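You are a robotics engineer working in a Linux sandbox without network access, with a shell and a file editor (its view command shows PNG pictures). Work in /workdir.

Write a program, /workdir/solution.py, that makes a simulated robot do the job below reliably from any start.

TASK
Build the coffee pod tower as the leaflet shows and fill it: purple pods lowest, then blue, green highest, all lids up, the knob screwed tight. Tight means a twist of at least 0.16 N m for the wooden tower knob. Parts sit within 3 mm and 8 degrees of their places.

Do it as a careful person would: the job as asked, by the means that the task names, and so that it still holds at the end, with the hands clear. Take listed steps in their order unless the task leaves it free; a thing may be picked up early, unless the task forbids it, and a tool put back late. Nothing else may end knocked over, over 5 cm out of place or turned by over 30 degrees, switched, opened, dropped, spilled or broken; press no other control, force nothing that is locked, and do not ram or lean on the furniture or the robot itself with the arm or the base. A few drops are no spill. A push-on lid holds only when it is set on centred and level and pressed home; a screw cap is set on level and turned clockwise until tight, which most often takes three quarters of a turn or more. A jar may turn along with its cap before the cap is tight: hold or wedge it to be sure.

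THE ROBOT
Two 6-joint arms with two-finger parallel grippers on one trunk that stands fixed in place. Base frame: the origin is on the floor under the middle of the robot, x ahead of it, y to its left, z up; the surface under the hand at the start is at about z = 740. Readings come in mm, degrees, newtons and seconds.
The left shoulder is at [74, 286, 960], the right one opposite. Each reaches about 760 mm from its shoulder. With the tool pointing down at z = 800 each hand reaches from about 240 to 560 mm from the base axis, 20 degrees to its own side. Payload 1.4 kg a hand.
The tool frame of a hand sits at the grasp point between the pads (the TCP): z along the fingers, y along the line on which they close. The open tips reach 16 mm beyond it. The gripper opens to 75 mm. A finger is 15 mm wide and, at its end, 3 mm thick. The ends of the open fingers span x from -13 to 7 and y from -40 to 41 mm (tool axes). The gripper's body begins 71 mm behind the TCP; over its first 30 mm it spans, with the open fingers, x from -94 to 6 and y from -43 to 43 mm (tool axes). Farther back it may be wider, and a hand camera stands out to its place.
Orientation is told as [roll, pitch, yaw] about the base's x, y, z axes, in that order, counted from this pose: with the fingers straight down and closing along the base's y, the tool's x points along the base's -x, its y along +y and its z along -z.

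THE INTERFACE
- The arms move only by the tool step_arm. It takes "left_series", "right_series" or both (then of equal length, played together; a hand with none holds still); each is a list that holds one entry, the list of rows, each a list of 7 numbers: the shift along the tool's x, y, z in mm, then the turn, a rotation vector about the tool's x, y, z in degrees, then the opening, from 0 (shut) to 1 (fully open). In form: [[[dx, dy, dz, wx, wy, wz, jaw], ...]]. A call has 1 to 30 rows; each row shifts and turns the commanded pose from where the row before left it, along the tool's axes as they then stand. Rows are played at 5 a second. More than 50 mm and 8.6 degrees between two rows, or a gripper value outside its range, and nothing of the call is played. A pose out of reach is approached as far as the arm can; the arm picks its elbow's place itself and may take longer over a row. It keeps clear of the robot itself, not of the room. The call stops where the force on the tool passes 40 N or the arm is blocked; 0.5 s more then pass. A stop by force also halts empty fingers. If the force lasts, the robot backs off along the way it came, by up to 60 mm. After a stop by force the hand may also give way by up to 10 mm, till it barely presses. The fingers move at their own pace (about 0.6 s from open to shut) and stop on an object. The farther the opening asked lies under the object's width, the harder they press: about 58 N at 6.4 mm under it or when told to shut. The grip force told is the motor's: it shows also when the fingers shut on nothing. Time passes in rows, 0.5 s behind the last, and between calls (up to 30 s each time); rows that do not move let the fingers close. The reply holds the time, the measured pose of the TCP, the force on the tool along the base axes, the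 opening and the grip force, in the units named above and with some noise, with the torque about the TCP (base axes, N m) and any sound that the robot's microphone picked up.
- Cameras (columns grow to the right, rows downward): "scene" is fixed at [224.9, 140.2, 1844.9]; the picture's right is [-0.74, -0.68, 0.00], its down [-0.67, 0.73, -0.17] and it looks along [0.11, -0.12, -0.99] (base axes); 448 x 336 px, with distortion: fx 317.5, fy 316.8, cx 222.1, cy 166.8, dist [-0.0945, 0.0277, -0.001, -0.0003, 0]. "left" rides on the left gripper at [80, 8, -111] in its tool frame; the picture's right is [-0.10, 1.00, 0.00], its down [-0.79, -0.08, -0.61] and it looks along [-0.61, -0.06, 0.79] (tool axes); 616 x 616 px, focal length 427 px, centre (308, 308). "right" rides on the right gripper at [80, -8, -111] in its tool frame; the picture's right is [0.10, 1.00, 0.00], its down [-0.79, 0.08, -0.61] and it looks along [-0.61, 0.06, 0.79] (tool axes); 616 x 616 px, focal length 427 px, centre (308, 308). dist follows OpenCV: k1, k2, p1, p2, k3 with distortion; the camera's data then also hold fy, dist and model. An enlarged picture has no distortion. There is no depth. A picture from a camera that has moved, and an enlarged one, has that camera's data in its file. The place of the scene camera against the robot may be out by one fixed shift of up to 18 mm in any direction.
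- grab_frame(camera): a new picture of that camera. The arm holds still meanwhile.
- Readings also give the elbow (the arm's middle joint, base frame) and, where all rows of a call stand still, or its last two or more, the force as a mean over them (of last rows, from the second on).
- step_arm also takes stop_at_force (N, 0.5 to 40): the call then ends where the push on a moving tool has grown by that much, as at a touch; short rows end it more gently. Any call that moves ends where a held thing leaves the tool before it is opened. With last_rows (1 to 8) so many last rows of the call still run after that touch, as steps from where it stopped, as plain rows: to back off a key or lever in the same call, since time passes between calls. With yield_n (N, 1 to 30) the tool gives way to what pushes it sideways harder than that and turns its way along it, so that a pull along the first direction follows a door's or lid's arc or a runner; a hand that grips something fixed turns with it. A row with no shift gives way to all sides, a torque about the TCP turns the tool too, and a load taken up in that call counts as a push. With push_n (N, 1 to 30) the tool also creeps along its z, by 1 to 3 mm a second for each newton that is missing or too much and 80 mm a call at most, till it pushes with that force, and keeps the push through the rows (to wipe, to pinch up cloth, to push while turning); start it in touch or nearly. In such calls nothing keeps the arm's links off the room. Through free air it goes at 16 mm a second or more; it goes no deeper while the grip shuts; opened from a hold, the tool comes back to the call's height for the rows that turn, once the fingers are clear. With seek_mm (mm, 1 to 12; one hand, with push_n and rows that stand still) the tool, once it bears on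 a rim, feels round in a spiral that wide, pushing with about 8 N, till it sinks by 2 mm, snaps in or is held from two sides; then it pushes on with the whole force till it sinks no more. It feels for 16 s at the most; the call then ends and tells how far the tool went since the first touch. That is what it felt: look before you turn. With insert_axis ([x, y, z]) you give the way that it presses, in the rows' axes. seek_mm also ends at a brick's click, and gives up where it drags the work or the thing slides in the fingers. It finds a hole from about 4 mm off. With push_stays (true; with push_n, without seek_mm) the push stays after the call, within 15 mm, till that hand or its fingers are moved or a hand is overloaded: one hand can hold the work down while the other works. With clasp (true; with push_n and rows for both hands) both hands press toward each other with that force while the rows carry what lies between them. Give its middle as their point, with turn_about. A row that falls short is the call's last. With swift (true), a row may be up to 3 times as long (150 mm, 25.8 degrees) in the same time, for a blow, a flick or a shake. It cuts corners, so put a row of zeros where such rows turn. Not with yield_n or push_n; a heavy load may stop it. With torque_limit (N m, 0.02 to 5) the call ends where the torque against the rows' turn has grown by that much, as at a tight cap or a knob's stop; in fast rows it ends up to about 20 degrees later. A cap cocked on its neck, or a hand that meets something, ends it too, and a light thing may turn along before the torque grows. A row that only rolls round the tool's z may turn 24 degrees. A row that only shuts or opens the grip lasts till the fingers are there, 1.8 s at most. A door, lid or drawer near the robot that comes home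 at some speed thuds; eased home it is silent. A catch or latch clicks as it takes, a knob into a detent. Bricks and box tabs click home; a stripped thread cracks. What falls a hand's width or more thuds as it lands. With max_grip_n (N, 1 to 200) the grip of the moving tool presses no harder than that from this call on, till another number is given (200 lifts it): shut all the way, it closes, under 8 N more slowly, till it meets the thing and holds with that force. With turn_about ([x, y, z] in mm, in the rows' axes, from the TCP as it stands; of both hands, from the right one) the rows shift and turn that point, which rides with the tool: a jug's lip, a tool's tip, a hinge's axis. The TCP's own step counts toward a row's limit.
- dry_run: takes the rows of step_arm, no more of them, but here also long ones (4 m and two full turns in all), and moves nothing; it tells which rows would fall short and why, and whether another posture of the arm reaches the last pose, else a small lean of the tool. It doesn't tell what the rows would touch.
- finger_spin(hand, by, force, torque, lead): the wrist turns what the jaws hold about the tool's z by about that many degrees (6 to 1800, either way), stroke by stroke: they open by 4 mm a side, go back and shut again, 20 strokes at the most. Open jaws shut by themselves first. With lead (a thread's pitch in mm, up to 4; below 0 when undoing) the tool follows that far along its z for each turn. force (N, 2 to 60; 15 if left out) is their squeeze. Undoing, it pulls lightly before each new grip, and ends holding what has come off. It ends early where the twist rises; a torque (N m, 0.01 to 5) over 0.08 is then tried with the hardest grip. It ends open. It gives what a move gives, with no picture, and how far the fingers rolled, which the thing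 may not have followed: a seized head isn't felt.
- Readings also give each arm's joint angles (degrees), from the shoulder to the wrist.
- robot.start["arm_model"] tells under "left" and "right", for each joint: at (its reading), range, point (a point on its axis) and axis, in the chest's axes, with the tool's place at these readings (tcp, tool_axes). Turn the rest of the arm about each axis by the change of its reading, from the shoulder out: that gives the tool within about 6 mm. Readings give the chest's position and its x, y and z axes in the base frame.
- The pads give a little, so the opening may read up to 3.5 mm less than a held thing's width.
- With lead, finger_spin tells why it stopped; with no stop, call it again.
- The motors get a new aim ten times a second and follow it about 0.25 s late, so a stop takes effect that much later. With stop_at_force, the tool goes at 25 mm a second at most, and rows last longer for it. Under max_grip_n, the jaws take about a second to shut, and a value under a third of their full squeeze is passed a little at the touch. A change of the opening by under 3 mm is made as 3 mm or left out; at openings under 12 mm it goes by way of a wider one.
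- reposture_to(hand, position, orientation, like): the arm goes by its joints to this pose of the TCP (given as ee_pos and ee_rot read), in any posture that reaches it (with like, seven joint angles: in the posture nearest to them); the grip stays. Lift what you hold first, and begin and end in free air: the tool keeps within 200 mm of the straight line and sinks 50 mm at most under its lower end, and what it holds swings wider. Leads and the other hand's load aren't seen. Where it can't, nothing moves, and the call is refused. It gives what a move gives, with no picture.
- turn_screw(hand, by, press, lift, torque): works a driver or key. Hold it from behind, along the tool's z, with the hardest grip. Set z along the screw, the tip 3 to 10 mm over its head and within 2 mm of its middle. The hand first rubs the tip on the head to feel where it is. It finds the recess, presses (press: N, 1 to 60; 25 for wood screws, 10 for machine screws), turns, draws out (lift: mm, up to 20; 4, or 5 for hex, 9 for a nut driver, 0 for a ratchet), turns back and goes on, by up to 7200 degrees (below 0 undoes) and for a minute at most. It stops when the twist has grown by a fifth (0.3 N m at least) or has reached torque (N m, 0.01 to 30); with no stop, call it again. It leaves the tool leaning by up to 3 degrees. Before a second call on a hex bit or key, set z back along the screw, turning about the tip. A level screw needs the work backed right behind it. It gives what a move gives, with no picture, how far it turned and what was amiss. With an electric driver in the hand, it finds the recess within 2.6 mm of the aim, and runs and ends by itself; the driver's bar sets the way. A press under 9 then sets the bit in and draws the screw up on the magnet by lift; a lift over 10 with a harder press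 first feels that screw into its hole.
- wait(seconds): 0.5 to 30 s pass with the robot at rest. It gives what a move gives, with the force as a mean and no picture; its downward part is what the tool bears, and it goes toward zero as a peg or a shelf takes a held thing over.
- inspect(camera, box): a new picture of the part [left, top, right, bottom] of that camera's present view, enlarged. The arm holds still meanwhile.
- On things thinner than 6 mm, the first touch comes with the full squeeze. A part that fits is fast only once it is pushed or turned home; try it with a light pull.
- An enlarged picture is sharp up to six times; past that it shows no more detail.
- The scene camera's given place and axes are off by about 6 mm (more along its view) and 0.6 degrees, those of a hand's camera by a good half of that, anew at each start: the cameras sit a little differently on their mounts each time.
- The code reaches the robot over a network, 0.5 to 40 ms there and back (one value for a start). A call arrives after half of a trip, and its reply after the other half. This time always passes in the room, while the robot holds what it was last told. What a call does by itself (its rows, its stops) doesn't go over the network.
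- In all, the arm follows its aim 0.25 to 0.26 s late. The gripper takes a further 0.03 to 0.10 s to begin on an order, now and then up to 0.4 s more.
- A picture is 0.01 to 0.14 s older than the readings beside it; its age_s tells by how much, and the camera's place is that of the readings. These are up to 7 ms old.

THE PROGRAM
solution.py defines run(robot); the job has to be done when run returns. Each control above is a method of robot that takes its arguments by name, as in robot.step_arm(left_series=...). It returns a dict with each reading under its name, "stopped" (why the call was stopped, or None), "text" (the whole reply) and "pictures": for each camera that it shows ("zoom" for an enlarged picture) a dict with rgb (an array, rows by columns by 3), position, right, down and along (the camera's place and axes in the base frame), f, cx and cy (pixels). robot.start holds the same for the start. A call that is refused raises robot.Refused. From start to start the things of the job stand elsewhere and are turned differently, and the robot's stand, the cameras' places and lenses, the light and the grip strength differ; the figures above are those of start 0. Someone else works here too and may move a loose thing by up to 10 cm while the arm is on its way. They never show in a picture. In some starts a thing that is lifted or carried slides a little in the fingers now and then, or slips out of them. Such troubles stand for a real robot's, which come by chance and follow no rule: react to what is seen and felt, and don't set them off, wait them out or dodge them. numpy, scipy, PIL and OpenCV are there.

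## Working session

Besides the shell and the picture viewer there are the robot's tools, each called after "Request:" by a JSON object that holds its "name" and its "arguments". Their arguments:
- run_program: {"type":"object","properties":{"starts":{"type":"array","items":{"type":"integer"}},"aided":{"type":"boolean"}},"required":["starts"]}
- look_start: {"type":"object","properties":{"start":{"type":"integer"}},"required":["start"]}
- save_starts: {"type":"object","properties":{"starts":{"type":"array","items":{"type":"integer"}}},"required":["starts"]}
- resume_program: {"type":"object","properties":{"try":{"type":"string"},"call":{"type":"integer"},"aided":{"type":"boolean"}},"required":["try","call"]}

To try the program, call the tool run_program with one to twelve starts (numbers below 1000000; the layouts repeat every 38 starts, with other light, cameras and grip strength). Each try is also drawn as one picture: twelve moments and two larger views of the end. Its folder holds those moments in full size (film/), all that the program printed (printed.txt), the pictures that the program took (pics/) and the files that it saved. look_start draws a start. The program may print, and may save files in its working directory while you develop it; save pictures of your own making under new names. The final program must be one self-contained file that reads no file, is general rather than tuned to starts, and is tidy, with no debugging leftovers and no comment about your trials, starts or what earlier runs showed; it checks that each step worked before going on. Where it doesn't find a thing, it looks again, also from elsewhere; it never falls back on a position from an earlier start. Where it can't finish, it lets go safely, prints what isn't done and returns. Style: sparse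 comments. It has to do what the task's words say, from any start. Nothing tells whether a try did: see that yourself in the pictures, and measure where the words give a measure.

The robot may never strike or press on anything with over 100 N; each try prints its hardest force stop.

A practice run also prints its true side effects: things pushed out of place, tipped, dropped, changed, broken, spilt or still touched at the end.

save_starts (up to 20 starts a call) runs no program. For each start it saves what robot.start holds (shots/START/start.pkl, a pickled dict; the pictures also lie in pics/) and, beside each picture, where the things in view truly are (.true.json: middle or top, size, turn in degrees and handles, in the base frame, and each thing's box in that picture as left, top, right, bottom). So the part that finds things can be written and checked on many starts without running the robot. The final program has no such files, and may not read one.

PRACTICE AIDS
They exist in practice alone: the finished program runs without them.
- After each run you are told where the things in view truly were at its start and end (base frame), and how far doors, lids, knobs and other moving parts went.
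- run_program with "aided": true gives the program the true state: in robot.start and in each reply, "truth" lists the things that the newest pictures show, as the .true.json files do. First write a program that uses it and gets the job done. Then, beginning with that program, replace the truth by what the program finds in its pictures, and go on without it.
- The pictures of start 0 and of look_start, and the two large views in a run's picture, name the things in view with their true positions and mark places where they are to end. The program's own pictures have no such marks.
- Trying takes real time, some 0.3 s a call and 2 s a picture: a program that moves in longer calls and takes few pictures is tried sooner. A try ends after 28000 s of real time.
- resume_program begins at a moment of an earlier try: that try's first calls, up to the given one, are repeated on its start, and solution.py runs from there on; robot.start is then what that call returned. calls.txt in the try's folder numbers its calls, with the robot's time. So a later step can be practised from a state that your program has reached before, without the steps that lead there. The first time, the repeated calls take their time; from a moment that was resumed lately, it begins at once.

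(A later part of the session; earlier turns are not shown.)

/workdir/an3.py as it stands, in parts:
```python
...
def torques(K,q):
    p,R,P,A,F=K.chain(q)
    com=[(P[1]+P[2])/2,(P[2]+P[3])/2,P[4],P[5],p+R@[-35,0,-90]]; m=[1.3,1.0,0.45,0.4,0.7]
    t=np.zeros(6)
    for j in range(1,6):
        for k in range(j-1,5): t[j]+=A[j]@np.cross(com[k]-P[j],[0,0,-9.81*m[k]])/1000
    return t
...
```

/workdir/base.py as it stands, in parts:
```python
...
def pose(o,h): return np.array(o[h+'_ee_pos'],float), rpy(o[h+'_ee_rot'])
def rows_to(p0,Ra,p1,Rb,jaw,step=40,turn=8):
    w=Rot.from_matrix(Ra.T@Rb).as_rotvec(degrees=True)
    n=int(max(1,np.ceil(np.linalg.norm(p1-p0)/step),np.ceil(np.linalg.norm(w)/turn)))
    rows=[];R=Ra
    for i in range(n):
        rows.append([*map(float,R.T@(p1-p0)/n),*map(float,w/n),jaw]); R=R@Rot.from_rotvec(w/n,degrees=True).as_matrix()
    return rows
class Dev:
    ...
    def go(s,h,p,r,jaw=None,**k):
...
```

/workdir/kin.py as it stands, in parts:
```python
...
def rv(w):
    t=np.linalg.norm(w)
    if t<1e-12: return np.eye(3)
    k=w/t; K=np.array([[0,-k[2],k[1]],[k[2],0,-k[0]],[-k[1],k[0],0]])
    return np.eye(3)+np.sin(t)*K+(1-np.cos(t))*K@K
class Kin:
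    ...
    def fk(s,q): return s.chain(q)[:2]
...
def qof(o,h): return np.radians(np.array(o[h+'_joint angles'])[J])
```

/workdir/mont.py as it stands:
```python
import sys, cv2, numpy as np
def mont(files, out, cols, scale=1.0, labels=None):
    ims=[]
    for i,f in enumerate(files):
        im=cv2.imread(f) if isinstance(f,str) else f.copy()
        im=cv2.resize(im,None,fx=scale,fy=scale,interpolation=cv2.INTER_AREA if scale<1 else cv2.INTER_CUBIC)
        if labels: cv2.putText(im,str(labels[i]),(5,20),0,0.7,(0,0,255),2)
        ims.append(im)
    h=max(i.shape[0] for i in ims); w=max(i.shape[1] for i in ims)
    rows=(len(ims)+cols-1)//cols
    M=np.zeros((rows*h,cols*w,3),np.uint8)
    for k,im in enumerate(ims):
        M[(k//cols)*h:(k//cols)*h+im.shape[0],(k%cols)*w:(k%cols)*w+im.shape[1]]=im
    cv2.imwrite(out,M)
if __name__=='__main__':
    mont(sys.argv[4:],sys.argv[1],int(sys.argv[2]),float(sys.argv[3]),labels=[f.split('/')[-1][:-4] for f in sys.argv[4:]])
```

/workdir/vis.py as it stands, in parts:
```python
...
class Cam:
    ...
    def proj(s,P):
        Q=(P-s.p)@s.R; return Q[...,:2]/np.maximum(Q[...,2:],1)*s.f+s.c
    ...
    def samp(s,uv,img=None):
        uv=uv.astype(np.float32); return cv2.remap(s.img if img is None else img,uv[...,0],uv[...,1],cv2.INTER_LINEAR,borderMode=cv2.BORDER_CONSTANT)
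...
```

Request:
{"name": "run_program", "arguments": {"starts": [0]}}

```text
start 0: the program ran to its end; ended at 86 s after 86 calls; force stops 0; side effects: none; picture: runs/007_start0/film.png
truly, at the start (base frame, mm): pod tower foot middle [554.0, 43.0, 851.0], turned -107.0 degrees; black tier middle [561.0, 408.0, 755.0], turned -90.0 degrees; purple pod middle [350.0, -12.0, 762.0], turned -76.0 degrees; purple pod middle [436.0, -188.0, 766.0], turned -20.0 degrees; purple pod middle [436.0, -346.0, 766.0], turned 50.0 degrees; purple pod middle [615.0, -291.0, 766.0], turned 49.0 degrees; chrome sleeve middle [593.0, -137.0, 764.0], turned -90.0 degrees; black tier middle [561.0, 236.0, 755.0], turned -90.0 degrees; blue pod middle [357.0, -267.0, 766.0], turned -65.0 degrees; blue pod middle [366.0, 75.0, 762.0], turned 19.0 degrees; blue pod middle [515.0, -188.0, 766.0], turned 75.0 degrees; blue pod middle [515.0, -346.0, 766.0], turned 145.0 degrees; chrome sleeve middle [426.0, -418.0, 760.0], turned -28.0 degrees; black tier middle [389.0, 236.0, 755.0], turned -90.0 degrees; green pod middle [357.0, -188.0, 766.0], turned -40.0 degrees; green pod middle [332.0, -349.0, 766.0], turned -147.0 degrees
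truly, at the end (base frame, mm): pod tower foot middle [554.0, 43.0, 851.0], turned -107.0 degrees; black tier middle [561.0, 408.0, 755.0], turned -90.0 degrees; purple pod middle [350.0, -12.0, 762.0], turned -76.0 degrees; purple pod middle [436.0, -188.0, 766.0], turned -20.0 degrees; purple pod middle [436.0, -346.0, 766.0], turned 50.0 degrees; purple pod middle [615.0, -291.0, 766.0], turned 49.0 degrees; chrome sleeve middle [593.0, -137.0, 764.0], turned -90.0 degrees; black tier middle [561.0, 236.0, 755.0], turned -90.0 degrees; blue pod middle [357.0, -267.0, 766.0], turned -65.0 degrees; blue pod middle [366.0, 75.0, 762.0], turned 19.0 degrees; blue pod middle [515.0, -188.0, 766.0], turned 75.0 degrees; blue pod middle [515.0, -346.0, 766.0], turned 145.0 degrees; black tier middle [389.0, 236.0, 755.0], turned -90.0 degrees; green pod middle [357.0, -188.0, 766.0], turned -40.0 degrees; green pod middle [332.0, -349.0, 766.0], turned -147.0 degrees; green pod middle [436.0, -267.0, 766.0], turned 100.0 degrees
0. 0. 0. 0. 0.] meas [ 0.   -0.09  0.18 -0.1   0.4  -0.2 ] pos [ 0.   1.6 -0.2] [3.8, 0.1, 0.0] 57.8
j4 cmd [ 0.  0.  0.  0. -2.  0.] meas [-0.1  -0.19  0.58 -0.3  -1.7  -0.1 ] pos [-0.8  1.4 -0.8] [6.4, 0.3, 1.6] 58.5
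j4 cmd [0. 0. 0. 0. 0. 0.] meas [-0.1  -0.09  0.48 -0.1  -0.3  -0.2 ] pos [-1.4 -0.3 -0.8] [-0.1, 0.5, -0.1] 59.3
j5 cmd [0. 0. 0. 0. 0. 2.] meas [ 0.   -0.09  0.48 -0.2  -0.3   1.7 ] pos [-1.32 -0.47 -0.8 ] [0.7, -0.1, 0.2] 60.0
j5 cmd [0. 0. 0. 0. 0. 0.] meas [-0.1  -0.19  0.78 -0.5  -0.2   0.3 ] pos [-1.3 -0.4 -1.9] [6.6, -0.4, 0.3] 60.7
j5 cmd [ 0.  0.  0.  0.  0. -2.] meas [ 0.   -0.09  0.68 -0.1  -0.1  -1.9 ] pos [-2.33 -0.83 -1.6 ] [-2.6, 0.5, -0.4] 61.5
j5 cmd [0. 0. 0. 0. 0. 0.] meas [-0.1  -0.09  0.38  0.1  -0.1  -0.2 ] pos [-2.1  0.7 -0.6] [-6.9, 0.5, -2.1] 62.2
left go [400. 130. 900.] [0 0 0] err [-1.4 -1.  -2.3] [ 0.   0.4 -0.2] F [5.8, -2.5, 0.9] q [24.0, 35.0, 0.0, 77.5, 67.8, 89.8, 23.9] None
right go [ 300. -274.  960.] [0 0 0] err [-0.3  0.2  0.4] [0.2 0.4 0.1] F [3.3, 1.1, 1.3] q [5.2, 3.4, 0.0, 105.6, 71.4, 89.8, 5.1] None
right go [ 330. -190.  930.] [55  0  0] err [-1.4 -0.6  1.4] [-0.1  0.2  0. ] F [-3.2, 1.8, 0.9] q [-4.9, 17.0, 0.0, 113.1, 56.9, 35.4, -8.4] None
right go [ 400. -190.  960.] [  0 -75  90] err [-0.8  0.2  0. ] [-0.3 -0.2  0. ] F [-1.0, 0.7, -1.4] q [-6.5, 25.0, 0.0, 98.3, 79.0, 16.6, -113.5] None
left go [400. 130. 870.] [0 0 0] err [ 2.  -1.   2.3] [-0.4 -0.4  0.1] F [2.8, -2.1, 1.2] q [23.8, 35.9, 0.0, 81.8, 61.7, 89.8, 23.9] None
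left go [400. 130. 870.] [ 0  0 90] err [-0.5  1.3 -1.8] [0.  0.5 0. ] F [0.2, 0.4, 0.3] q [20.1, 24.3, 0.0, 100.8, 55.4, 89.9, 110.2] None
left go [400. 130. 870.] [  0   0 -90] err [ 0.   1.6 -1.3] [0.2 0.5 0.2] F [1.6, -1.6, -0.4] q [31.9, 32.6, 0.0, 88.2, 59.8, 89.9, -57.9] None
left go [400. 130. 870.] [  0   0 -90] err [-0.6  1.  -2.1] [0.4 0.4 0.1] F [0.7, 0.3, -0.1] q [32.1, 32.5, 0.0, 88.4, 59.6, 90.1, -57.7] None
left go [400. 130. 870.] [0 0 0] err [-1.   0.8 -2.9] [ 0.2  0.5 -0.5] F [2.3, -0.4, -0.2] q [23.9, 36.5, 0.0, 82.2, 61.8, 90.0, 23.4] None
left go [400. 130. 870.] [0 0 0] err [-1.2  1.1 -3.1] [ 0.2  0.6 -0.4] F [-0.2, -1.0, -0.7] q [23.9, 36.6, 0.0, 82.2, 61.8, 90.0, 23.5] None
left go [400. 130. 870.] [0 0 0] err [-1.1  1.3 -3. ] [ 0.2  0.6 -0.3] F [0.5, -0.2, -0.2] q [23.9, 36.6, 0.0, 82.2, 61.9, 90.0, 23.5] None
left go [400. 130. 870.] [0 0 0] err [-0.7  1.  -2.1] [ 0.2  0.3 -0.2] F [1.5, -0.3, 0.4] q [23.8, 36.4, 0.0, 82.2, 61.8, 90.0, 23.6] None
```

```bash
cd /workdir; head -64 runs/007_start0/printed.txt; python3 -c "
import cv2,pickle
from mont import mont
L=pickle.load(open('runs/007_start0/log.pkl','rb'))['log']
ims=[l['pic']['rgb'][:,:,::-1] for l in L]
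mont(ims,'view/a.png',4,.75)
"
```

```text
left go [480. 300. 900.] [0 0 0] err [-3.2  3.   0.4] [ 0.6 -0.6  0.1] F [-5.6, 0.4, -2.3] q [-0.2, 44.9, 0.0, 60.2, 74.3, 90.6, -0.1] None
hold cmd [0. 0. 0. 0. 0. 0.] meas [-0.1  -1.39  2.08 -1.1   0.4  -0.  ] pos [-2.8  2.2  1. ] [-1.3, 0.3, 0.2] 3.8
hold cmd [0. 0. 0. 0. 0. 0.] meas [-0.1  -1.39  2.08 -1.1   0.4  -0.  ] pos [-2.8  2.2  1. ] [-1.3, -0.1, -0.4] 5.1
hold cmd [0. 0. 0. 0. 0. 0.] meas [-0.1  -1.39  2.08 -1.1   0.4  -0.  ] pos [-2.8  2.2  1. ] [-1.1, -0.2, -0.8] 6.4
ramp cmd [0.15 0.15 0.15 0.25 0.25 0.25] meas [ 0.   -0.49  1.08 -0.4   0.4  -0.  ] pos [-0.66  1.46  0.99] [3.1, 0.2, 0.8] 7.3
ramp cmd [0.3 0.3 0.3 0.5 0.5 0.5] meas [ 0.1  -0.49  1.08 -0.2   0.5   0.1 ] pos [0.38 1.61 2.06] [-1.2, 0.2, 0.4] 8.0
ramp cmd [0.45 0.45 0.45 0.75 0.75 0.75] meas [ 0.3  -0.09  0.98  0.6   0.6   0.7 ] pos [-0.67  0.65  1.7 ] [-5.1, 0.0, -1.2] 8.8
ramp cmd [0.6 0.6 0.6 1.  1.  1. ] meas [0.5  0.31 0.48 1.2  0.9  0.8 ] pos [-0.42  0.69  2.32] [-1.6, 1.0, 0.1] 9.5
ramp cmd [0.75 0.75 0.75 1.25 1.25 1.25] meas [0.6  0.71 0.38 1.6  1.   0.9 ] pos [0.33 0.71 2.12] [1.6, 1.0, -0.5] 10.2
ramp cmd [0.9 0.9 0.9 1.5 1.5 1.5] meas [0.8  0.81 1.08 1.7  1.3  1.3 ] pos [-1.02  0.62  0.6 ] [-6.8, 0.7, -2.9] 11.0
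ramp cmd [1.05 1.05 1.05 1.75 1.75 1.75] meas [0.8  0.71 1.18 1.6  1.3  1.4 ] pos [0.43 0.72 1.66] [1.9, 0.1, 0.5] 11.7
ramp cmd [1.2 1.2 1.2 2.  2.  2. ] meas [1.   0.71 1.38 1.7  1.7  1.6 ] pos [0.89 0.62 1.99] [0.8, 0.5, 0.8] 12.5
ramp cmd [1.05 1.05 1.05 1.75 1.75 1.75] meas [0.9  0.81 1.18 1.9  1.6  1.5 ] pos [-0.97  0.82  1.46] [0.8, -0.2, -0.5] 13.2
ramp cmd [0.9 0.9 0.9 1.5 1.5 1.5] meas [0.8  0.91 0.68 2.   1.5  1.4 ] pos [-1.12  0.52  1.5 ] [-3.5, -0.4, -1.7] 13.9
ramp cmd [0.75 0.75 0.75 1.25 1.25 1.25] meas [0.9  0.71 0.68 1.2  1.5  1.4 ] pos [ 0.33 -0.39  0.02] [6.5, 0.2, 0.1] 14.8
ramp cmd [0.6 0.6 0.6 1.  1.  1. ] meas [ 0.6   0.91 -0.42  1.7   1.3   1.2 ] pos [0.78 0.49 2.42] [-2.5, -1.4, -0.9] 15.5
ramp cmd [0.45 0.45 0.45 0.75 0.75 0.75] meas [0.5  0.71 0.18 1.   1.2  1.2 ] pos [-0.37  0.25 -0.3 ] [0.5, 0.3, -0.4] 16.2
ramp cmd [0.3 0.3 0.3 0.5 0.5 0.5] meas [0.3  0.71 0.18 0.9  0.8  0.6 ] pos [-1.52  0.51 -1.44] [-0.3, 0.7, -0.3] 17.0
ramp cmd [0.15 0.15 0.15 0.25 0.25 0.25] meas [0.3  0.61 0.08 0.7  0.7  0.5 ] pos [-2.46  0.16 -2.81] [-2.3, -0.5, -0.3] 17.7
ramp cmd [-0.  0.  0.  0.  0.  0.] meas [ 0.    0.61 -0.12  0.2   0.3   0.3 ] pos [-1.2  1.  -3.4] [1.6, -0.4, 0.8] 18.5
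ramp cmd [-0.15 -0.15 -0.15 -0.25 -0.25 -0.25] meas [-0.2   0.11 -0.02 -0.2  -0.   -0.2 ] pos [-1.14  1.43 -2.31] [7.1, -0.6, 0.6] 19.2
ramp cmd [-0.3 -0.3 -0.3 -0.5 -0.5 -0.5] meas [-0.3   0.11 -0.52 -0.1  -0.1  -0.2 ] pos [-1.17  1.25 -1.95] [1.1, 0.1, 0.7] 19.9
ramp cmd [-0.45 -0.45 -0.45 -0.75 -0.75 -0.75] meas [-0.5  -0.29 -0.22 -0.8  -0.5  -0.7 ] pos [-1.    0.76 -2.3 ] [-3.0, 0.1, -0.8] 20.7
ramp cmd [-0.6 -0.6 -0.6 -1.  -1.  -1. ] meas [-0.7  -0.39 -0.42 -1.   -0.6  -0.8 ] pos [-1.32  1.06 -2.38] [-5.6, -0.1, -1.5] 21.5
ramp cmd [-0.75 -0.75 -0.75 -1.25 -1.25 -1.25] meas [-0.7  -0.49 -1.52 -0.8  -1.   -1.3 ] pos [0.96 0.35 1.12] [5.6, -0.5, 1.5] 22.3
ramp cmd [-0.9 -0.9 -0.9 -1.5 -1.5 -1.5] meas [-1.   -0.79 -1.12 -1.3  -1.3  -1.5 ] pos [ 0.04  1.23 -0.01] [4.7, -0.8, 0.3] 23.0
ramp cmd [-1.05 -1.05 -1.05 -1.75 -1.75 -1.75] meas [-1.2  -0.79 -1.62 -1.2  -1.6  -1.8 ] pos [-0.37  1.11  0.04] [3.4, -1.0, 0.2] 23.8
ramp cmd [-1.2 -1.2 -1.2 -2.  -2.  -2. ] meas [-1.1  -0.79 -1.42 -1.9  -1.6  -1.9 ] pos [ 0.13  0.37 -2.12] [2.1, -0.7, 0.4] 24.6
ramp cmd [-1.05 -1.05 -1.05 -1.75 -1.75 -1.75] meas [-1.   -0.99 -0.82 -2.1  -1.6  -1.9 ] pos [ 0.23  0.41 -1.16] [5.5, 0.0, 1.1] 25.3
ramp cmd [-0.9 -0.9 -0.9 -1.5 -1.5 -1.5] meas [-1.1  -0.99 -0.92 -1.5  -1.7  -1.7 ] pos [-0.16  1.63  1.09] [5.8, 1.0, 1.8] 26.1
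ramp cmd [-0.75 -0.75 -0.75 -1.25 -1.25 -1.25] meas [-0.9  -0.89 -0.52 -1.4  -1.2  -1.4 ] pos [-0.24  1.65 -0.28] [-7.3, 0.2, -1.8] 26.8
ramp cmd [-0.6 -0.6 -0.6 -1.  -1.  -1. ] meas [-0.8  -0.79 -0.42 -1.3  -1.2  -1.3 ] pos [0.48 1.26 0.82] [-2.5, -0.2, -0.5] 27.5
ramp cmd [-0.45 -0.45 -0.45 -0.75 -0.75 -0.75] meas [-0.7  -0.49 -0.72 -0.7  -1.   -0.8 ] pos [0.7  0.96 1.2 ] [0.5, -0.3, 0.9] 28.3
ramp cmd [-0.3 -0.3 -0.3 -0.5 -0.5 -0.5] meas [-0.4  -0.39 -0.32 -0.5  -0.5  -0.6 ] pos [0.23 1.25 0.45] [0.0, -0.2, 0.1] 29.0
ramp cmd [-0.15 -0.15 -0.15 -0.25 -0.25 -0.25] meas [-0.4  -0.29 -0.22 -0.2  -0.4  -0.5 ] pos [0.36 1.13 1.49] [-5.6, 0.2, -1.1] 29.8
ramp cmd [ 0.  0.  0.  0.  0. -0.] meas [-0.3  -0.29  0.28 -0.1  -0.1  -0.5 ] pos [-0.2  1.8  1. ] [-1.8, -0.9, -1.6] 30.5
wait [-0.2  -0.29  0.28 -0.2  -0.2  -0.4 ] [480.0, 301.5, 900.9] [-1.6, 0.6, -0.5]
wait [-0.2  -0.29  0.18 -0.2  -0.2  -0.4 ] [480.0, 301.4, 900.9] [-1.7, 0.6, 0.2]
wait [-0.2  -0.29  0.18 -0.2  -0.2  -0.4 ] [480.1, 301.3, 900.9] [-1.8, 0.3, 0.5]
j0 cmd [2. 0. 0. 0. 0. 0.] meas [ 1.9  -0.29  0.18 -0.1  -0.    0.1 ] pos [-0.24  0.16  0.9 ] [-5.7, 1.0, -0.7] 44.8
j0 cmd [0. 0. 0. 0. 0. 0.] meas [ 0.1  -0.19  0.08 -0.2  -0.1  -0.  ] pos [ 0.6 -0.8  1.2] [-1.5, -0.3, -0.6] 45.6
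j0 cmd [-2.  0.  0.  0.  0.  0.] meas [-2.   -0.19 -0.02 -0.2  -0.   -0.1 ] pos [ 1.36 -0.36  1.3 ] [3.1, 0.0, 0.2] 46.3
j0 cmd [0. 0. 0. 0. 0. 0.] meas [-0.1   0.31 -0.62  0.5   0.1   0.1 ] pos [0.3 1.  0.6] [-6.9, 0.0, -1.6] 47.0
j1 cmd [0. 2. 0. 0. 0. 0.] meas [-0.2   1.91  0.18 -0.2   0.1  -0.2 ] pos [ 0.24  1.7  -0.27] [-4.3, 0.3, -1.4] 47.8
j1 cmd [0. 0. 0. 0. 0. 0.] meas [-0.1   0.71  0.08 -0.2   0.1  -0.  ] pos [-0.3  1.2 -5. ] [4.7, -0.1, 0.5] 48.5
j1 cmd [ 0. -2.  0.  0.  0.  0.] meas [-0.1  -1.49 -0.02  0.1  -0.   -0.  ] pos [-0.75  1.   -3.2 ] [-1.6, 0.4, -0.5] 49.3
j1 cmd [0. 0. 0. 0. 0. 0.] meas [ 0.   -0.59  0.28 -0.3  -0.    0.1 ] pos [0.5 0.4 3. ] [1.5, -0.7, 0.6] 50.0
j2 cmd [0. 0. 2. 0. 0. 0.] meas [-0.3  -0.09  1.98  0.2  -0.1  -0.  ] pos [-0.25  1.6   1.42] [-6.8, -0.5, -1.4] 51.0
j2 cmd [0. 0. 0. 0. 0. 0.] meas [-0.2   0.01  0.18  0.1  -0.1  -0.3 ] pos [-1.2  1.2 -0.9] [-3.1, -0.2, -1.2] 51.8
j2 cmd [ 0.  0. -2.  0.  0.  0.] meas [-0.2   0.01 -1.62 -0.1  -0.1  -0.2 ] pos [-0.9   1.3  -1.12] [-1.5, 0.2, -0.5] 52.5
j2 cmd [0. 0. 0. 0. 0. 0.] meas [-0.1   0.01  0.28  0.   -0.   -0.2 ] pos [-1.4  1.  -1.2] [-7.7, -0.4, -1.6] 53.4
j3 cmd [0. 0. 0. 2. 0. 0.] meas [-0.3  -0.09  0.28  1.4  -0.   -0.3 ] pos [ 1.66  1.9  -0.88] [3.4, 0.2, 0.7] 54.1
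j3 cmd [0. 0. 0. 0. 0. 0.] meas [-0.1  -0.09 -0.02  0.3  -0.   -0.2 ] pos [-1.2  1.   0.5] [0.3, 0.3, -0.8] 54.8
j3 cmd [ 0.  0.  0. -2.  0.  0.] meas [-0.2   0.01  0.08 -1.7  -0.1  -0.3 ] pos [-1.71  1.4  -0.11] [-5.2, -0.2, -2.0] 55.6
j3 cmd [0. 0. 0. 0. 0. 0.] meas [-0.1  -0.09  0.38 -0.6  -0.   -0.2 ] pos [ 1.2  0.9 -1. ] [2.4, 0.1, 0.9] 56.3
j4 cmd [0. 0. 0. 0. 2. 0.] meas [-0.1   0.01 -0.12  0.1   1.7  -0.2 ] pos [ 0.2 -0.2  0.4] [0.3, 1.1, 0.7] 57.0
j4 cmd [0. 0. 0. 0. 0. 0.] meas [ 0.   -0.09  0.18 -0.1   0.4  -0.2 ] pos [ 0.   1.6 -0.2] [3.8, 0.1, 0.0] 57.8
j4 cmd [ 0.  0.  0.  0. -2.  0.] meas [-0.1  -0.19  0.58 -0.3  -1.7  -0.1 ] pos [-0.8  1.4 -0.8] [6.4, 0.3, 1.6] 58.5
j4 cmd [0. 0. 0. 0. 0. 0.] meas [-0.1  -0.09  0.48 -0.1  -0.3  -0.2 ] pos [-1.4 -0.3 -0.8] [-0.1, 0.5, -0.1] 59.3
j5 cmd [0. 0. 0. 0. 0. 2.] meas [ 0.   -0.09  0.48 -0.2  -0.3   1.7 ] pos [-1.32 -0.47 -0.8 ] [0.7, -0.1, 0.2] 60.0
j5 cmd [0. 0. 0. 0. 0. 0.] meas [-0.1  -0.19  0.78 -0.5  -0.2   0.3 ] pos [-1.3 -0.4 -1.9] [6.6, -0.4, 0.3] 60.7
j5 cmd [ 0.  0.  0.  0.  0. -2.] meas [ 0.   -0.09  0.68 -0.1  -0.1  -1.9 ] pos [-2.33 -0.83 -1.6 ] [-2.6, 0.5, -0.4] 61.5
j5 cmd [0. 0. 0. 0. 0. 0.] meas [-0.1  -0.09  0.38  0.1  -0.1  -0.2 ] pos [-2.1  0.7 -0.6] [-6.9, 0.5, -2.1] 62.2
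left go [400. 130. 900.] [0 0 0] err [-1.4 -1.  -2.3] [ 0.   0.4 -0.2] F [5.8, -2.5, 0.9] q [24.0, 35.0, 0.0, 77.5, 67.8, 89.8, 23.9] None
```

View /workdir/view/a.png

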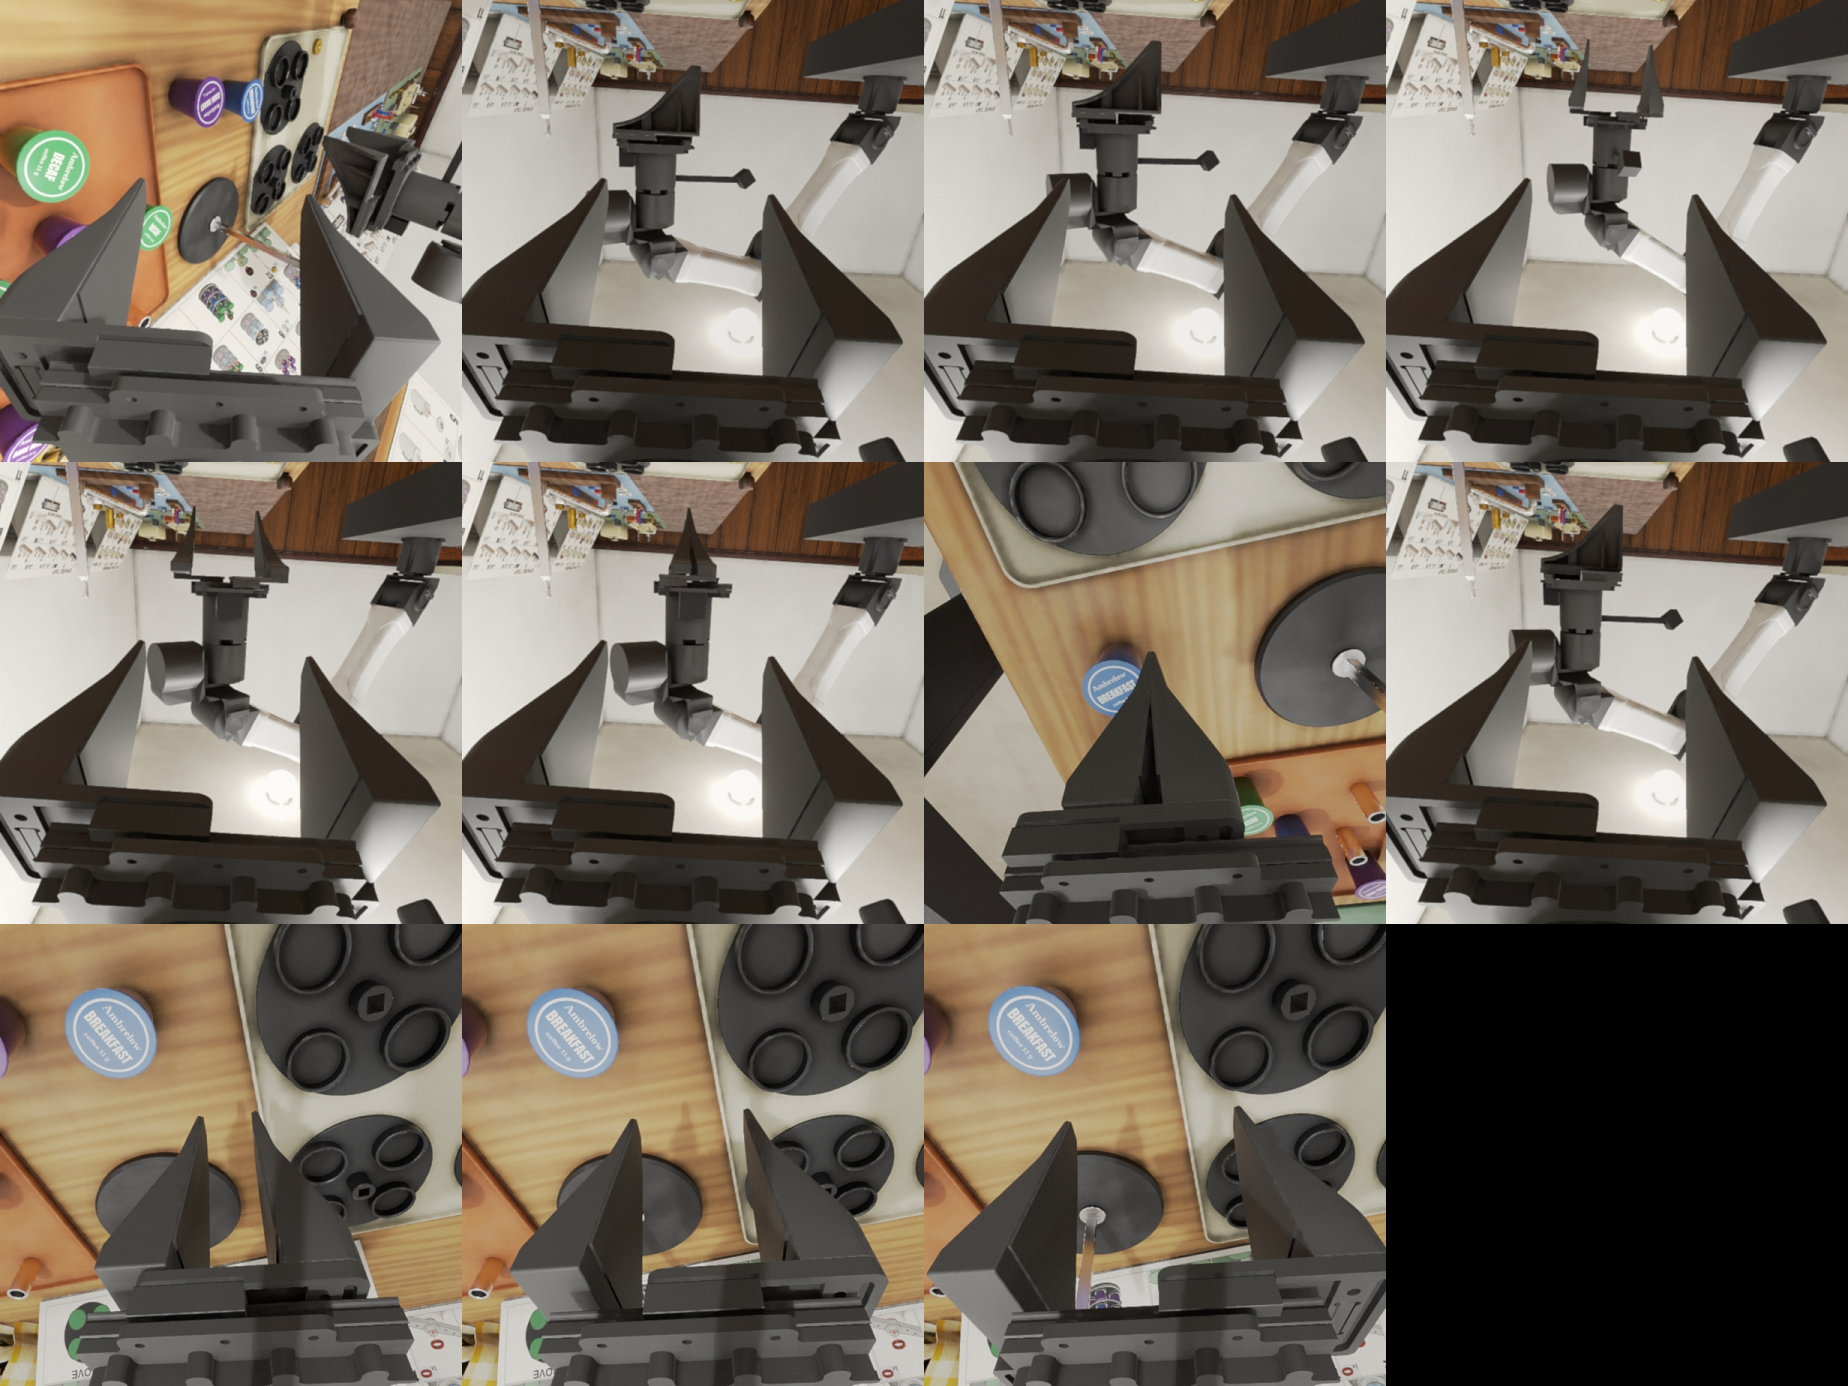

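```bash
cd /workdir; cp runs/007_start0/log.pkl grip_views.pkl; cat base.py kin.py > solution.py; cat >> solution.py <<'E'
def run(robot):
    np.set_printoptions(precision=2,suppress=True,linewidth=200)
    d=Dev(robot); h='left'; rng=np.random.default_rng(0)
    def call(rows,**k):
        d.o=robot.step_arm(left_series=[rows],**k); pm,Rm=pose(d.o,h); return pm
    Z=[0,0,0,0,0,0,1.0]
    d.go(h,[480,300,900],[0,0,0]); base=np.array([480,300,900.])
    def to(p,n=1):
        rows=rows_to(*d.cmd[h],p,d.cmd[h][1],1.0,step=max(np.linalg.norm(p-d.cmd[h][0])/n+1e-6,1e-6)); d.cmd[h]=(p.copy(),d.cmd[h][1]); return rows
    for name in ['plain','zeros','slow','tiny','easeout']:
        E=[]
        for k in range(6):
            p=base+rng.uniform(-15,15,3)
            if name=='plain': r=to(p,2)
            if name=='zeros': r=to(p,2)+[Z]*6
            if name=='slow': r=to(p,12)
            if name=='tiny': r=to(p,2)+[[0.02*(-1)**i,0,0,0,0,0,1.0] for i in range(10)]
            if name=='easeout':
                r=[]
                for i in range(7): r+=to(d.cmd[h][0]+(p-d.cmd[h][0])*0.55)
                r+=to(p)
            E.append(call(r)-p)
        print(name,np.array(E).round(1).tolist(),'rms',np.sqrt(np.mean(np.square(E),0)))
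    for name,gain,n in [('loop1',1,1),('loop.5',.5,1),('loop.7n4',.7,4),('nudge',0,1)]:
        for k in range(3):
            p=base+rng.uniform(-15,15,3); e=call(to(p,2))-p; E=[e]
            for i in range(7):
                e=call(to(d.cmd[h][0]-gain*e+(0.02*(-1)**i if gain==0 else 0),n))-p; E.append(e)
            print(name,np.array(E).round(1).tolist())
E
```

```text
(no output)
```

Request:
{"name": "run_program", "arguments": {"starts": [0], "aided": true}}

```text
start 0: the program ran to its end; ended at 155 s after 127 calls; force stops 0; side effects: none; picture: runs/008_start0/film.png
truly, at the start (base frame, mm): pod tower foot middle [554.0, 43.0, 851.0], turned -107.0 degrees; black tier middle [561.0, 408.0, 755.0], turned -90.0 degrees; purple pod middle [350.0, -12.0, 762.0], turned -76.0 degrees; purple pod middle [436.0, -188.0, 766.0], turned -20.0 degrees; purple pod middle [436.0, -346.0, 766.0], turned 50.0 degrees; purple pod middle [615.0, -291.0, 766.0], turned 49.0 degrees; chrome sleeve middle [593.0, -137.0, 764.0], turned -90.0 degrees; black tier middle [561.0, 236.0, 755.0], turned -90.0 degrees; blue pod middle [357.0, -267.0, 766.0], turned -65.0 degrees; blue pod middle [366.0, 75.0, 762.0], turned 19.0 degrees; blue pod middle [515.0, -188.0, 766.0], turned 75.0 degrees; blue pod middle [515.0, -346.0, 766.0], turned 145.0 degrees; chrome sleeve middle [426.0, -418.0, 760.0], turned -28.0 degrees; black tier middle [389.0, 236.0, 755.0], turned -90.0 degrees; green pod middle [357.0, -188.0, 766.0], turned -40.0 degrees; green pod middle [332.0, -349.0, 766.0], turned -147.0 degrees
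truly, at the end (base frame, mm): pod tower foot middle [554.0, 43.0, 851.0], turned -107.0 degrees; black tier middle [561.0, 408.0, 755.0], turned -90.0 degrees; purple pod middle [350.0, -12.0, 762.0], turned -76.0 degrees; purple pod middle [436.0, -188.0, 766.0], turned -20.0 degrees; purple pod middle [436.0, -346.0, 766.0], turned 50.0 degrees; purple pod middle [615.0, -291.0, 766.0], turned 49.0 degrees; chrome sleeve middle [593.0, -137.0, 764.0], turned -90.0 degrees; black tier middle [561.0, 236.0, 755.0], turned -90.0 degrees; blue pod middle [357.0, -267.0, 766.0], turned -65.0 degrees; blue pod middle [366.0, 75.0, 762.0], turned 19.0 degrees; blue pod middle [515.0, -188.0, 766.0], turned 75.0 degrees; blue pod middle [515.0, -346.0, 766.0], turned 145.0 degrees; chrome sleeve middle [426.0, -418.0, 760.0], turned -28.0 degrees; black tier middle [389.0, 236.0, 755.0], turned -90.0 degrees; green pod middle [357.0, -188.0, 766.0], turned -40.0 degrees; green pod middle [332.0, -349.0, 766.0], turned -147.0 degrees
2.5, 3.3, 2.3], [0.8, 2.6, -2.1], [-0.8, 2.9, 1.4], [-1.6, 1.3, 2.1], [0.8, 2.8, 2.2], [0.0, 0.3, -0.7]] rms [1.33 2.44 1.89]
zeros [[1.1, 2.2, 5.2], [0.6, 0.7, -4.7], [1.1, 3.2, 0.9], [1.5, -0.5, 1.6], [0.1, 3.5, -3.9], [-0.9, 1.4, -5.0]] rms [1.   2.25 3.92]
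slow [[0.7, 0.8, -2.8], [-0.1, 2.9, -1.4], [1.2, 3.1, 3.3], [-0.4, 2.1, 2.8], [-0.8, -0.3, -1.5], [0.2, 0.2, 6.3]] rms [0.68 1.94 3.43]
tiny [[0.4, 1.6, 3.0], [0.6, 0.5, 4.0], [-1.0, 1.6, -1.0], [0.2, 0.6, 4.5], [-1.8, -0.1, -0.5], [-0.9, 2.3, -1.4]] rms [0.97 1.37 2.86]
easeout [[-0.9, -0.2, 4.1], [-0.1, 2.4, 3.5], [0.0, 1.8, 3.1], [-0.5, 0.7, -1.2], [-1.0, 0.3, -0.9], [0.4, 2.6, 3.6]] rms [0.63 1.64 3.01]
loop1 [[-0.1, -0.2, 3.3], [0.3, -0.0, -0.7], [-0.5, 0.1, -0.9], [-0.2, -0.3, -0.8], [0.2, -0.3, 0.4], [0.3, 0.1, 0.4], [0.4, 0.5, 0.2], [0.2, -0.3, 0.1]]
loop1 [[0.7, -0.3, 1.4], [0.5, -0.8, -1.0], [-1.8, 0.5, -1.5], [0.2, -0.1, 3.2], [1.0, 0.7, 2.0], [-1.3, -0.1, -3.3], [0.1, 0.4, 0.8], [1.2, 0.2, 0.9]]
loop1 [[0.2, 0.3, -0.7], [-0.7, -0.2, -1.1], [-0.8, -0.5, -1.0], [0.8, -0.2, 1.8], [0.4, -0.2, 0.6], [-0.8, 0.0, -0.5], [0.2, 0.0, 0.8], [0.4, 0.1, 0.9]]
loop.5 [[-1.6, 1.4, 1.2], [0.0, -0.3, 1.8], [0.0, 0.1, 0.5], [0.0, 0.1, 0.6], [0.0, 0.1, 0.6], [0.0, 0.1, 0.6], [0.0, 0.1, 0.6], [0.0, 0.1, 0.6]]
loop.5 [[0.9, -1.1, 1.6], [1.7, -2.2, 1.7], [-1.5, 0.4, -1.6], [-1.2, -0.3, -1.6], [-0.1, 0.2, 0.6], [0.0, 0.3, 0.6], [0.0, 0.3, 0.6], [0.1, 0.3, 0.5]]
loop.5 [[0.2, 0.8, -2.5], [0.7, 0.6, -2.2], [0.2, 0.8, -0.7], [0.2, 0.0, 0.5], [0.1, 0.0, 0.5], [0.1, 0.1, 0.2], [0.0, 0.1, 0.3], [0.0, 0.1, 0.3]]
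loop.7n4 [[0.1, -0.3, -1.4], [-0.0, -0.4, -0.1], [-0.4, 0.0, 0.4], [-0.3, -0.1, 0.4], [-0.4, 0.1, 0.2], [0.5, 0.0, 0.8], [0.8, 0.0, 0.9], [1.1, -0.3, 0.9]]
loop.7n4 [[1.3, 0.7, 2.9], [-1.2, 0.3, -1.9], [-0.1, -0.5, -0.6], [-0.1, -0.5, -0.6], [0.1, 0.5, -0.6], [0.5, -0.1, 1.0], [1.2, 0.9, 1.0], [-1.0, -0.1, -1.9]]
loop.7n4 [[2.0, 2.4, 3.0], [-0.7, 1.3, -0.8], [-0.6, -0.5, -0.7], [-0.4, -0.5, -0.5], [1.1, -0.2, 1.5], [0.2, -0.5, -0.8], [-0.1, -0.4, -0.6], [-0.1, -0.4, -0.6]]
nudge [[1.9, -1.0, -1.0], [0.8, -0.9, -1.1], [0.7, -0.9, -1.1], [0.7, -0.9, -1.1], [0.7, -0.9, -1.1], [0.7, -0.9, -1.1], [0.7, -0.9, -1.1], [0.7, -0.8, -1.1]]
nudge [[1.7, 1.8, 3.2], [2.1, 2.0, 3.2], [2.1, 2.0, 3.2], [2.1, 1.9, 3.2], [2.1, 1.9, 3.2], [2.1, 1.9, 3.2], [2.1, 1.9, 3.2], [2.2, 1.9, 3.2]]
nudge [[2.3, 1.8, 4.6], [2.2, 1.8, 4.8], [2.2, 1.8, 4.8], [2.1, 1.8, 4.7], [2.1, 1.8, 4.7], [2.1, 1.8, 4.7], [2.1, 1.8, 4.6], [2.1, 1.8, 4.6]]
```

```bash
cd /workdir; cat runs/008_start0/printed.txt
```

```text
left go [480. 300. 900.] [0 0 0] err [-3.4  2.5  0.1] [ 0.5 -0.4  0.1] F [-6.0, 0.6, -2.3] q [-0.1, 45.1, 0.0, 59.9, 74.6, 90.5, 0.0] None
plain [[-2.5, 3.3, 2.3], [0.8, 2.6, -2.1], [-0.8, 2.9, 1.4], [-1.6, 1.3, 2.1], [0.8, 2.8, 2.2], [0.0, 0.3, -0.7]] rms [1.33 2.44 1.89]
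zeros [[1.1, 2.2, 5.2], [0.6, 0.7, -4.7], [1.1, 3.2, 0.9], [1.5, -0.5, 1.6], [0.1, 3.5, -3.9], [-0.9, 1.4, -5.0]] rms [1.   2.25 3.92]
slow [[0.7, 0.8, -2.8], [-0.1, 2.9, -1.4], [1.2, 3.1, 3.3], [-0.4, 2.1, 2.8], [-0.8, -0.3, -1.5], [0.2, 0.2, 6.3]] rms [0.68 1.94 3.43]
tiny [[0.4, 1.6, 3.0], [0.6, 0.5, 4.0], [-1.0, 1.6, -1.0], [0.2, 0.6, 4.5], [-1.8, -0.1, -0.5], [-0.9, 2.3, -1.4]] rms [0.97 1.37 2.86]
easeout [[-0.9, -0.2, 4.1], [-0.1, 2.4, 3.5], [0.0, 1.8, 3.1], [-0.5, 0.7, -1.2], [-1.0, 0.3, -0.9], [0.4, 2.6, 3.6]] rms [0.63 1.64 3.01]
loop1 [[-0.1, -0.2, 3.3], [0.3, -0.0, -0.7], [-0.5, 0.1, -0.9], [-0.2, -0.3, -0.8], [0.2, -0.3, 0.4], [0.3, 0.1, 0.4], [0.4, 0.5, 0.2], [0.2, -0.3, 0.1]]
loop1 [[0.7, -0.3, 1.4], [0.5, -0.8, -1.0], [-1.8, 0.5, -1.5], [0.2, -0.1, 3.2], [1.0, 0.7, 2.0], [-1.3, -0.1, -3.3], [0.1, 0.4, 0.8], [1.2, 0.2, 0.9]]
loop1 [[0.2, 0.3, -0.7], [-0.7, -0.2, -1.1], [-0.8, -0.5, -1.0], [0.8, -0.2, 1.8], [0.4, -0.2, 0.6], [-0.8, 0.0, -0.5], [0.2, 0.0, 0.8], [0.4, 0.1, 0.9]]
loop.5 [[-1.6, 1.4, 1.2], [0.0, -0.3, 1.8], [0.0, 0.1, 0.5], [0.0, 0.1, 0.6], [0.0, 0.1, 0.6], [0.0, 0.1, 0.6], [0.0, 0.1, 0.6], [0.0, 0.1, 0.6]]
loop.5 [[0.9, -1.1, 1.6], [1.7, -2.2, 1.7], [-1.5, 0.4, -1.6], [-1.2, -0.3, -1.6], [-0.1, 0.2, 0.6], [0.0, 0.3, 0.6], [0.0, 0.3, 0.6], [0.1, 0.3, 0.5]]
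loop.5 [[0.2, 0.8, -2.5], [0.7, 0.6, -2.2], [0.2, 0.8, -0.7], [0.2, 0.0, 0.5], [0.1, 0.0, 0.5], [0.1, 0.1, 0.2], [0.0, 0.1, 0.3], [0.0, 0.1, 0.3]]
loop.7n4 [[0.1, -0.3, -1.4], [-0.0, -0.4, -0.1], [-0.4, 0.0, 0.4], [-0.3, -0.1, 0.4], [-0.4, 0.1, 0.2], [0.5, 0.0, 0.8], [0.8, 0.0, 0.9], [1.1, -0.3, 0.9]]
loop.7n4 [[1.3, 0.7, 2.9], [-1.2, 0.3, -1.9], [-0.1, -0.5, -0.6], [-0.1, -0.5, -0.6], [0.1, 0.5, -0.6], [0.5, -0.1, 1.0], [1.2, 0.9, 1.0], [-1.0, -0.1, -1.9]]
loop.7n4 [[2.0, 2.4, 3.0], [-0.7, 1.3, -0.8], [-0.6, -0.5, -0.7], [-0.4, -0.5, -0.5], [1.1, -0.2, 1.5], [0.2, -0.5, -0.8], [-0.1, -0.4, -0.6], [-0.1, -0.4, -0.6]]
nudge [[1.9, -1.0, -1.0], [0.8, -0.9, -1.1], [0.7, -0.9, -1.1], [0.7, -0.9, -1.1], [0.7, -0.9, -1.1], [0.7, -0.9, -1.1], [0.7, -0.9, -1.1], [0.7, -0.8, -1.1]]
nudge [[1.7, 1.8, 3.2], [2.1, 2.0, 3.2], [2.1, 2.0, 3.2], [2.1, 1.9, 3.2], [2.1, 1.9, 3.2], [2.1, 1.9, 3.2], [2.1, 1.9, 3.2], [2.2, 1.9, 3.2]]
nudge [[2.3, 1.8, 4.6], [2.2, 1.8, 4.8], [2.2, 1.8, 4.8], [2.1, 1.8, 4.7], [2.1, 1.8, 4.7], [2.1, 1.8, 4.7], [2.1, 1.8, 4.6], [2.1, 1.8, 4.6]]
```

```bash
cd /workdir; python3 - <<'E'
from an3 import *
L=pickle.load(open('grip_views.pkl','rb'))['log']
Br=pickle.load(open('ba0right.pkl','rb')); Bl=pickle.load(open('ba0left.pkl','rb'))
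def tool(B,q):
    K=B['K']; x=B['th']; pf,Rf=K.fk(q+np.radians(x[:6]+x[6:12]*torques(K,q)))
    Rb=rv(np.radians(x[21:24])); return Rb@(pf-K.pt[0])+K.pt[0]+x[18:21],Rb@Rf
ims=[]
for i,ax,off in ((2,0,0),(7,0,0),(3,1,-20),(4,1,-44),(5,1,-44)):
    l=L[i]; cam=Cam(l['pic']); p,R=tool(Br,qof(l['o'],'right')); x=Br['th']
    cam.p=p+R@(Br['mp']+x[12:15]); cam.R=R@rv(np.radians(x[15:18]))@Br['mR']
    p,R=tool(Bl,qof(l['o'],'left'))
    U,V=np.meshgrid(np.arange(-130,110,.4),np.arange(-280,30,.4)); Q=np.zeros(U.shape+(3,)); Q[...,ax]=U; Q[...,1-ax]=off; Q[...,2]=V
    im=cam.samp(cam.proj(p+Q@R.T),cam.rgb)[:,:,::-1].copy(); im=(255*(im/255)**0.6).astype(np.uint8)
    for u in range(-120,110,20): cv2.line(im,(int((u+130)/.4),0),(int((u+130)/.4),999),(0,0,255) if u==0 else (0,200,0),1); cv2.putText(im,str(u),(int((u+130)/.4),12),0,.4,(255,0,0))
    for v in range(-260,30,20): cv2.line(im,(0,int((v+280)/.4)),(999,int((v+280)/.4)),(0,0,255) if v==0 else (0,200,0),1); cv2.putText(im,str(v),(0,int((v+280)/.4)),0,.4,(255,0,0))
    ims.append(im)
mont(ims,'view/a.png',3)
E
```

```text
(no output)
```

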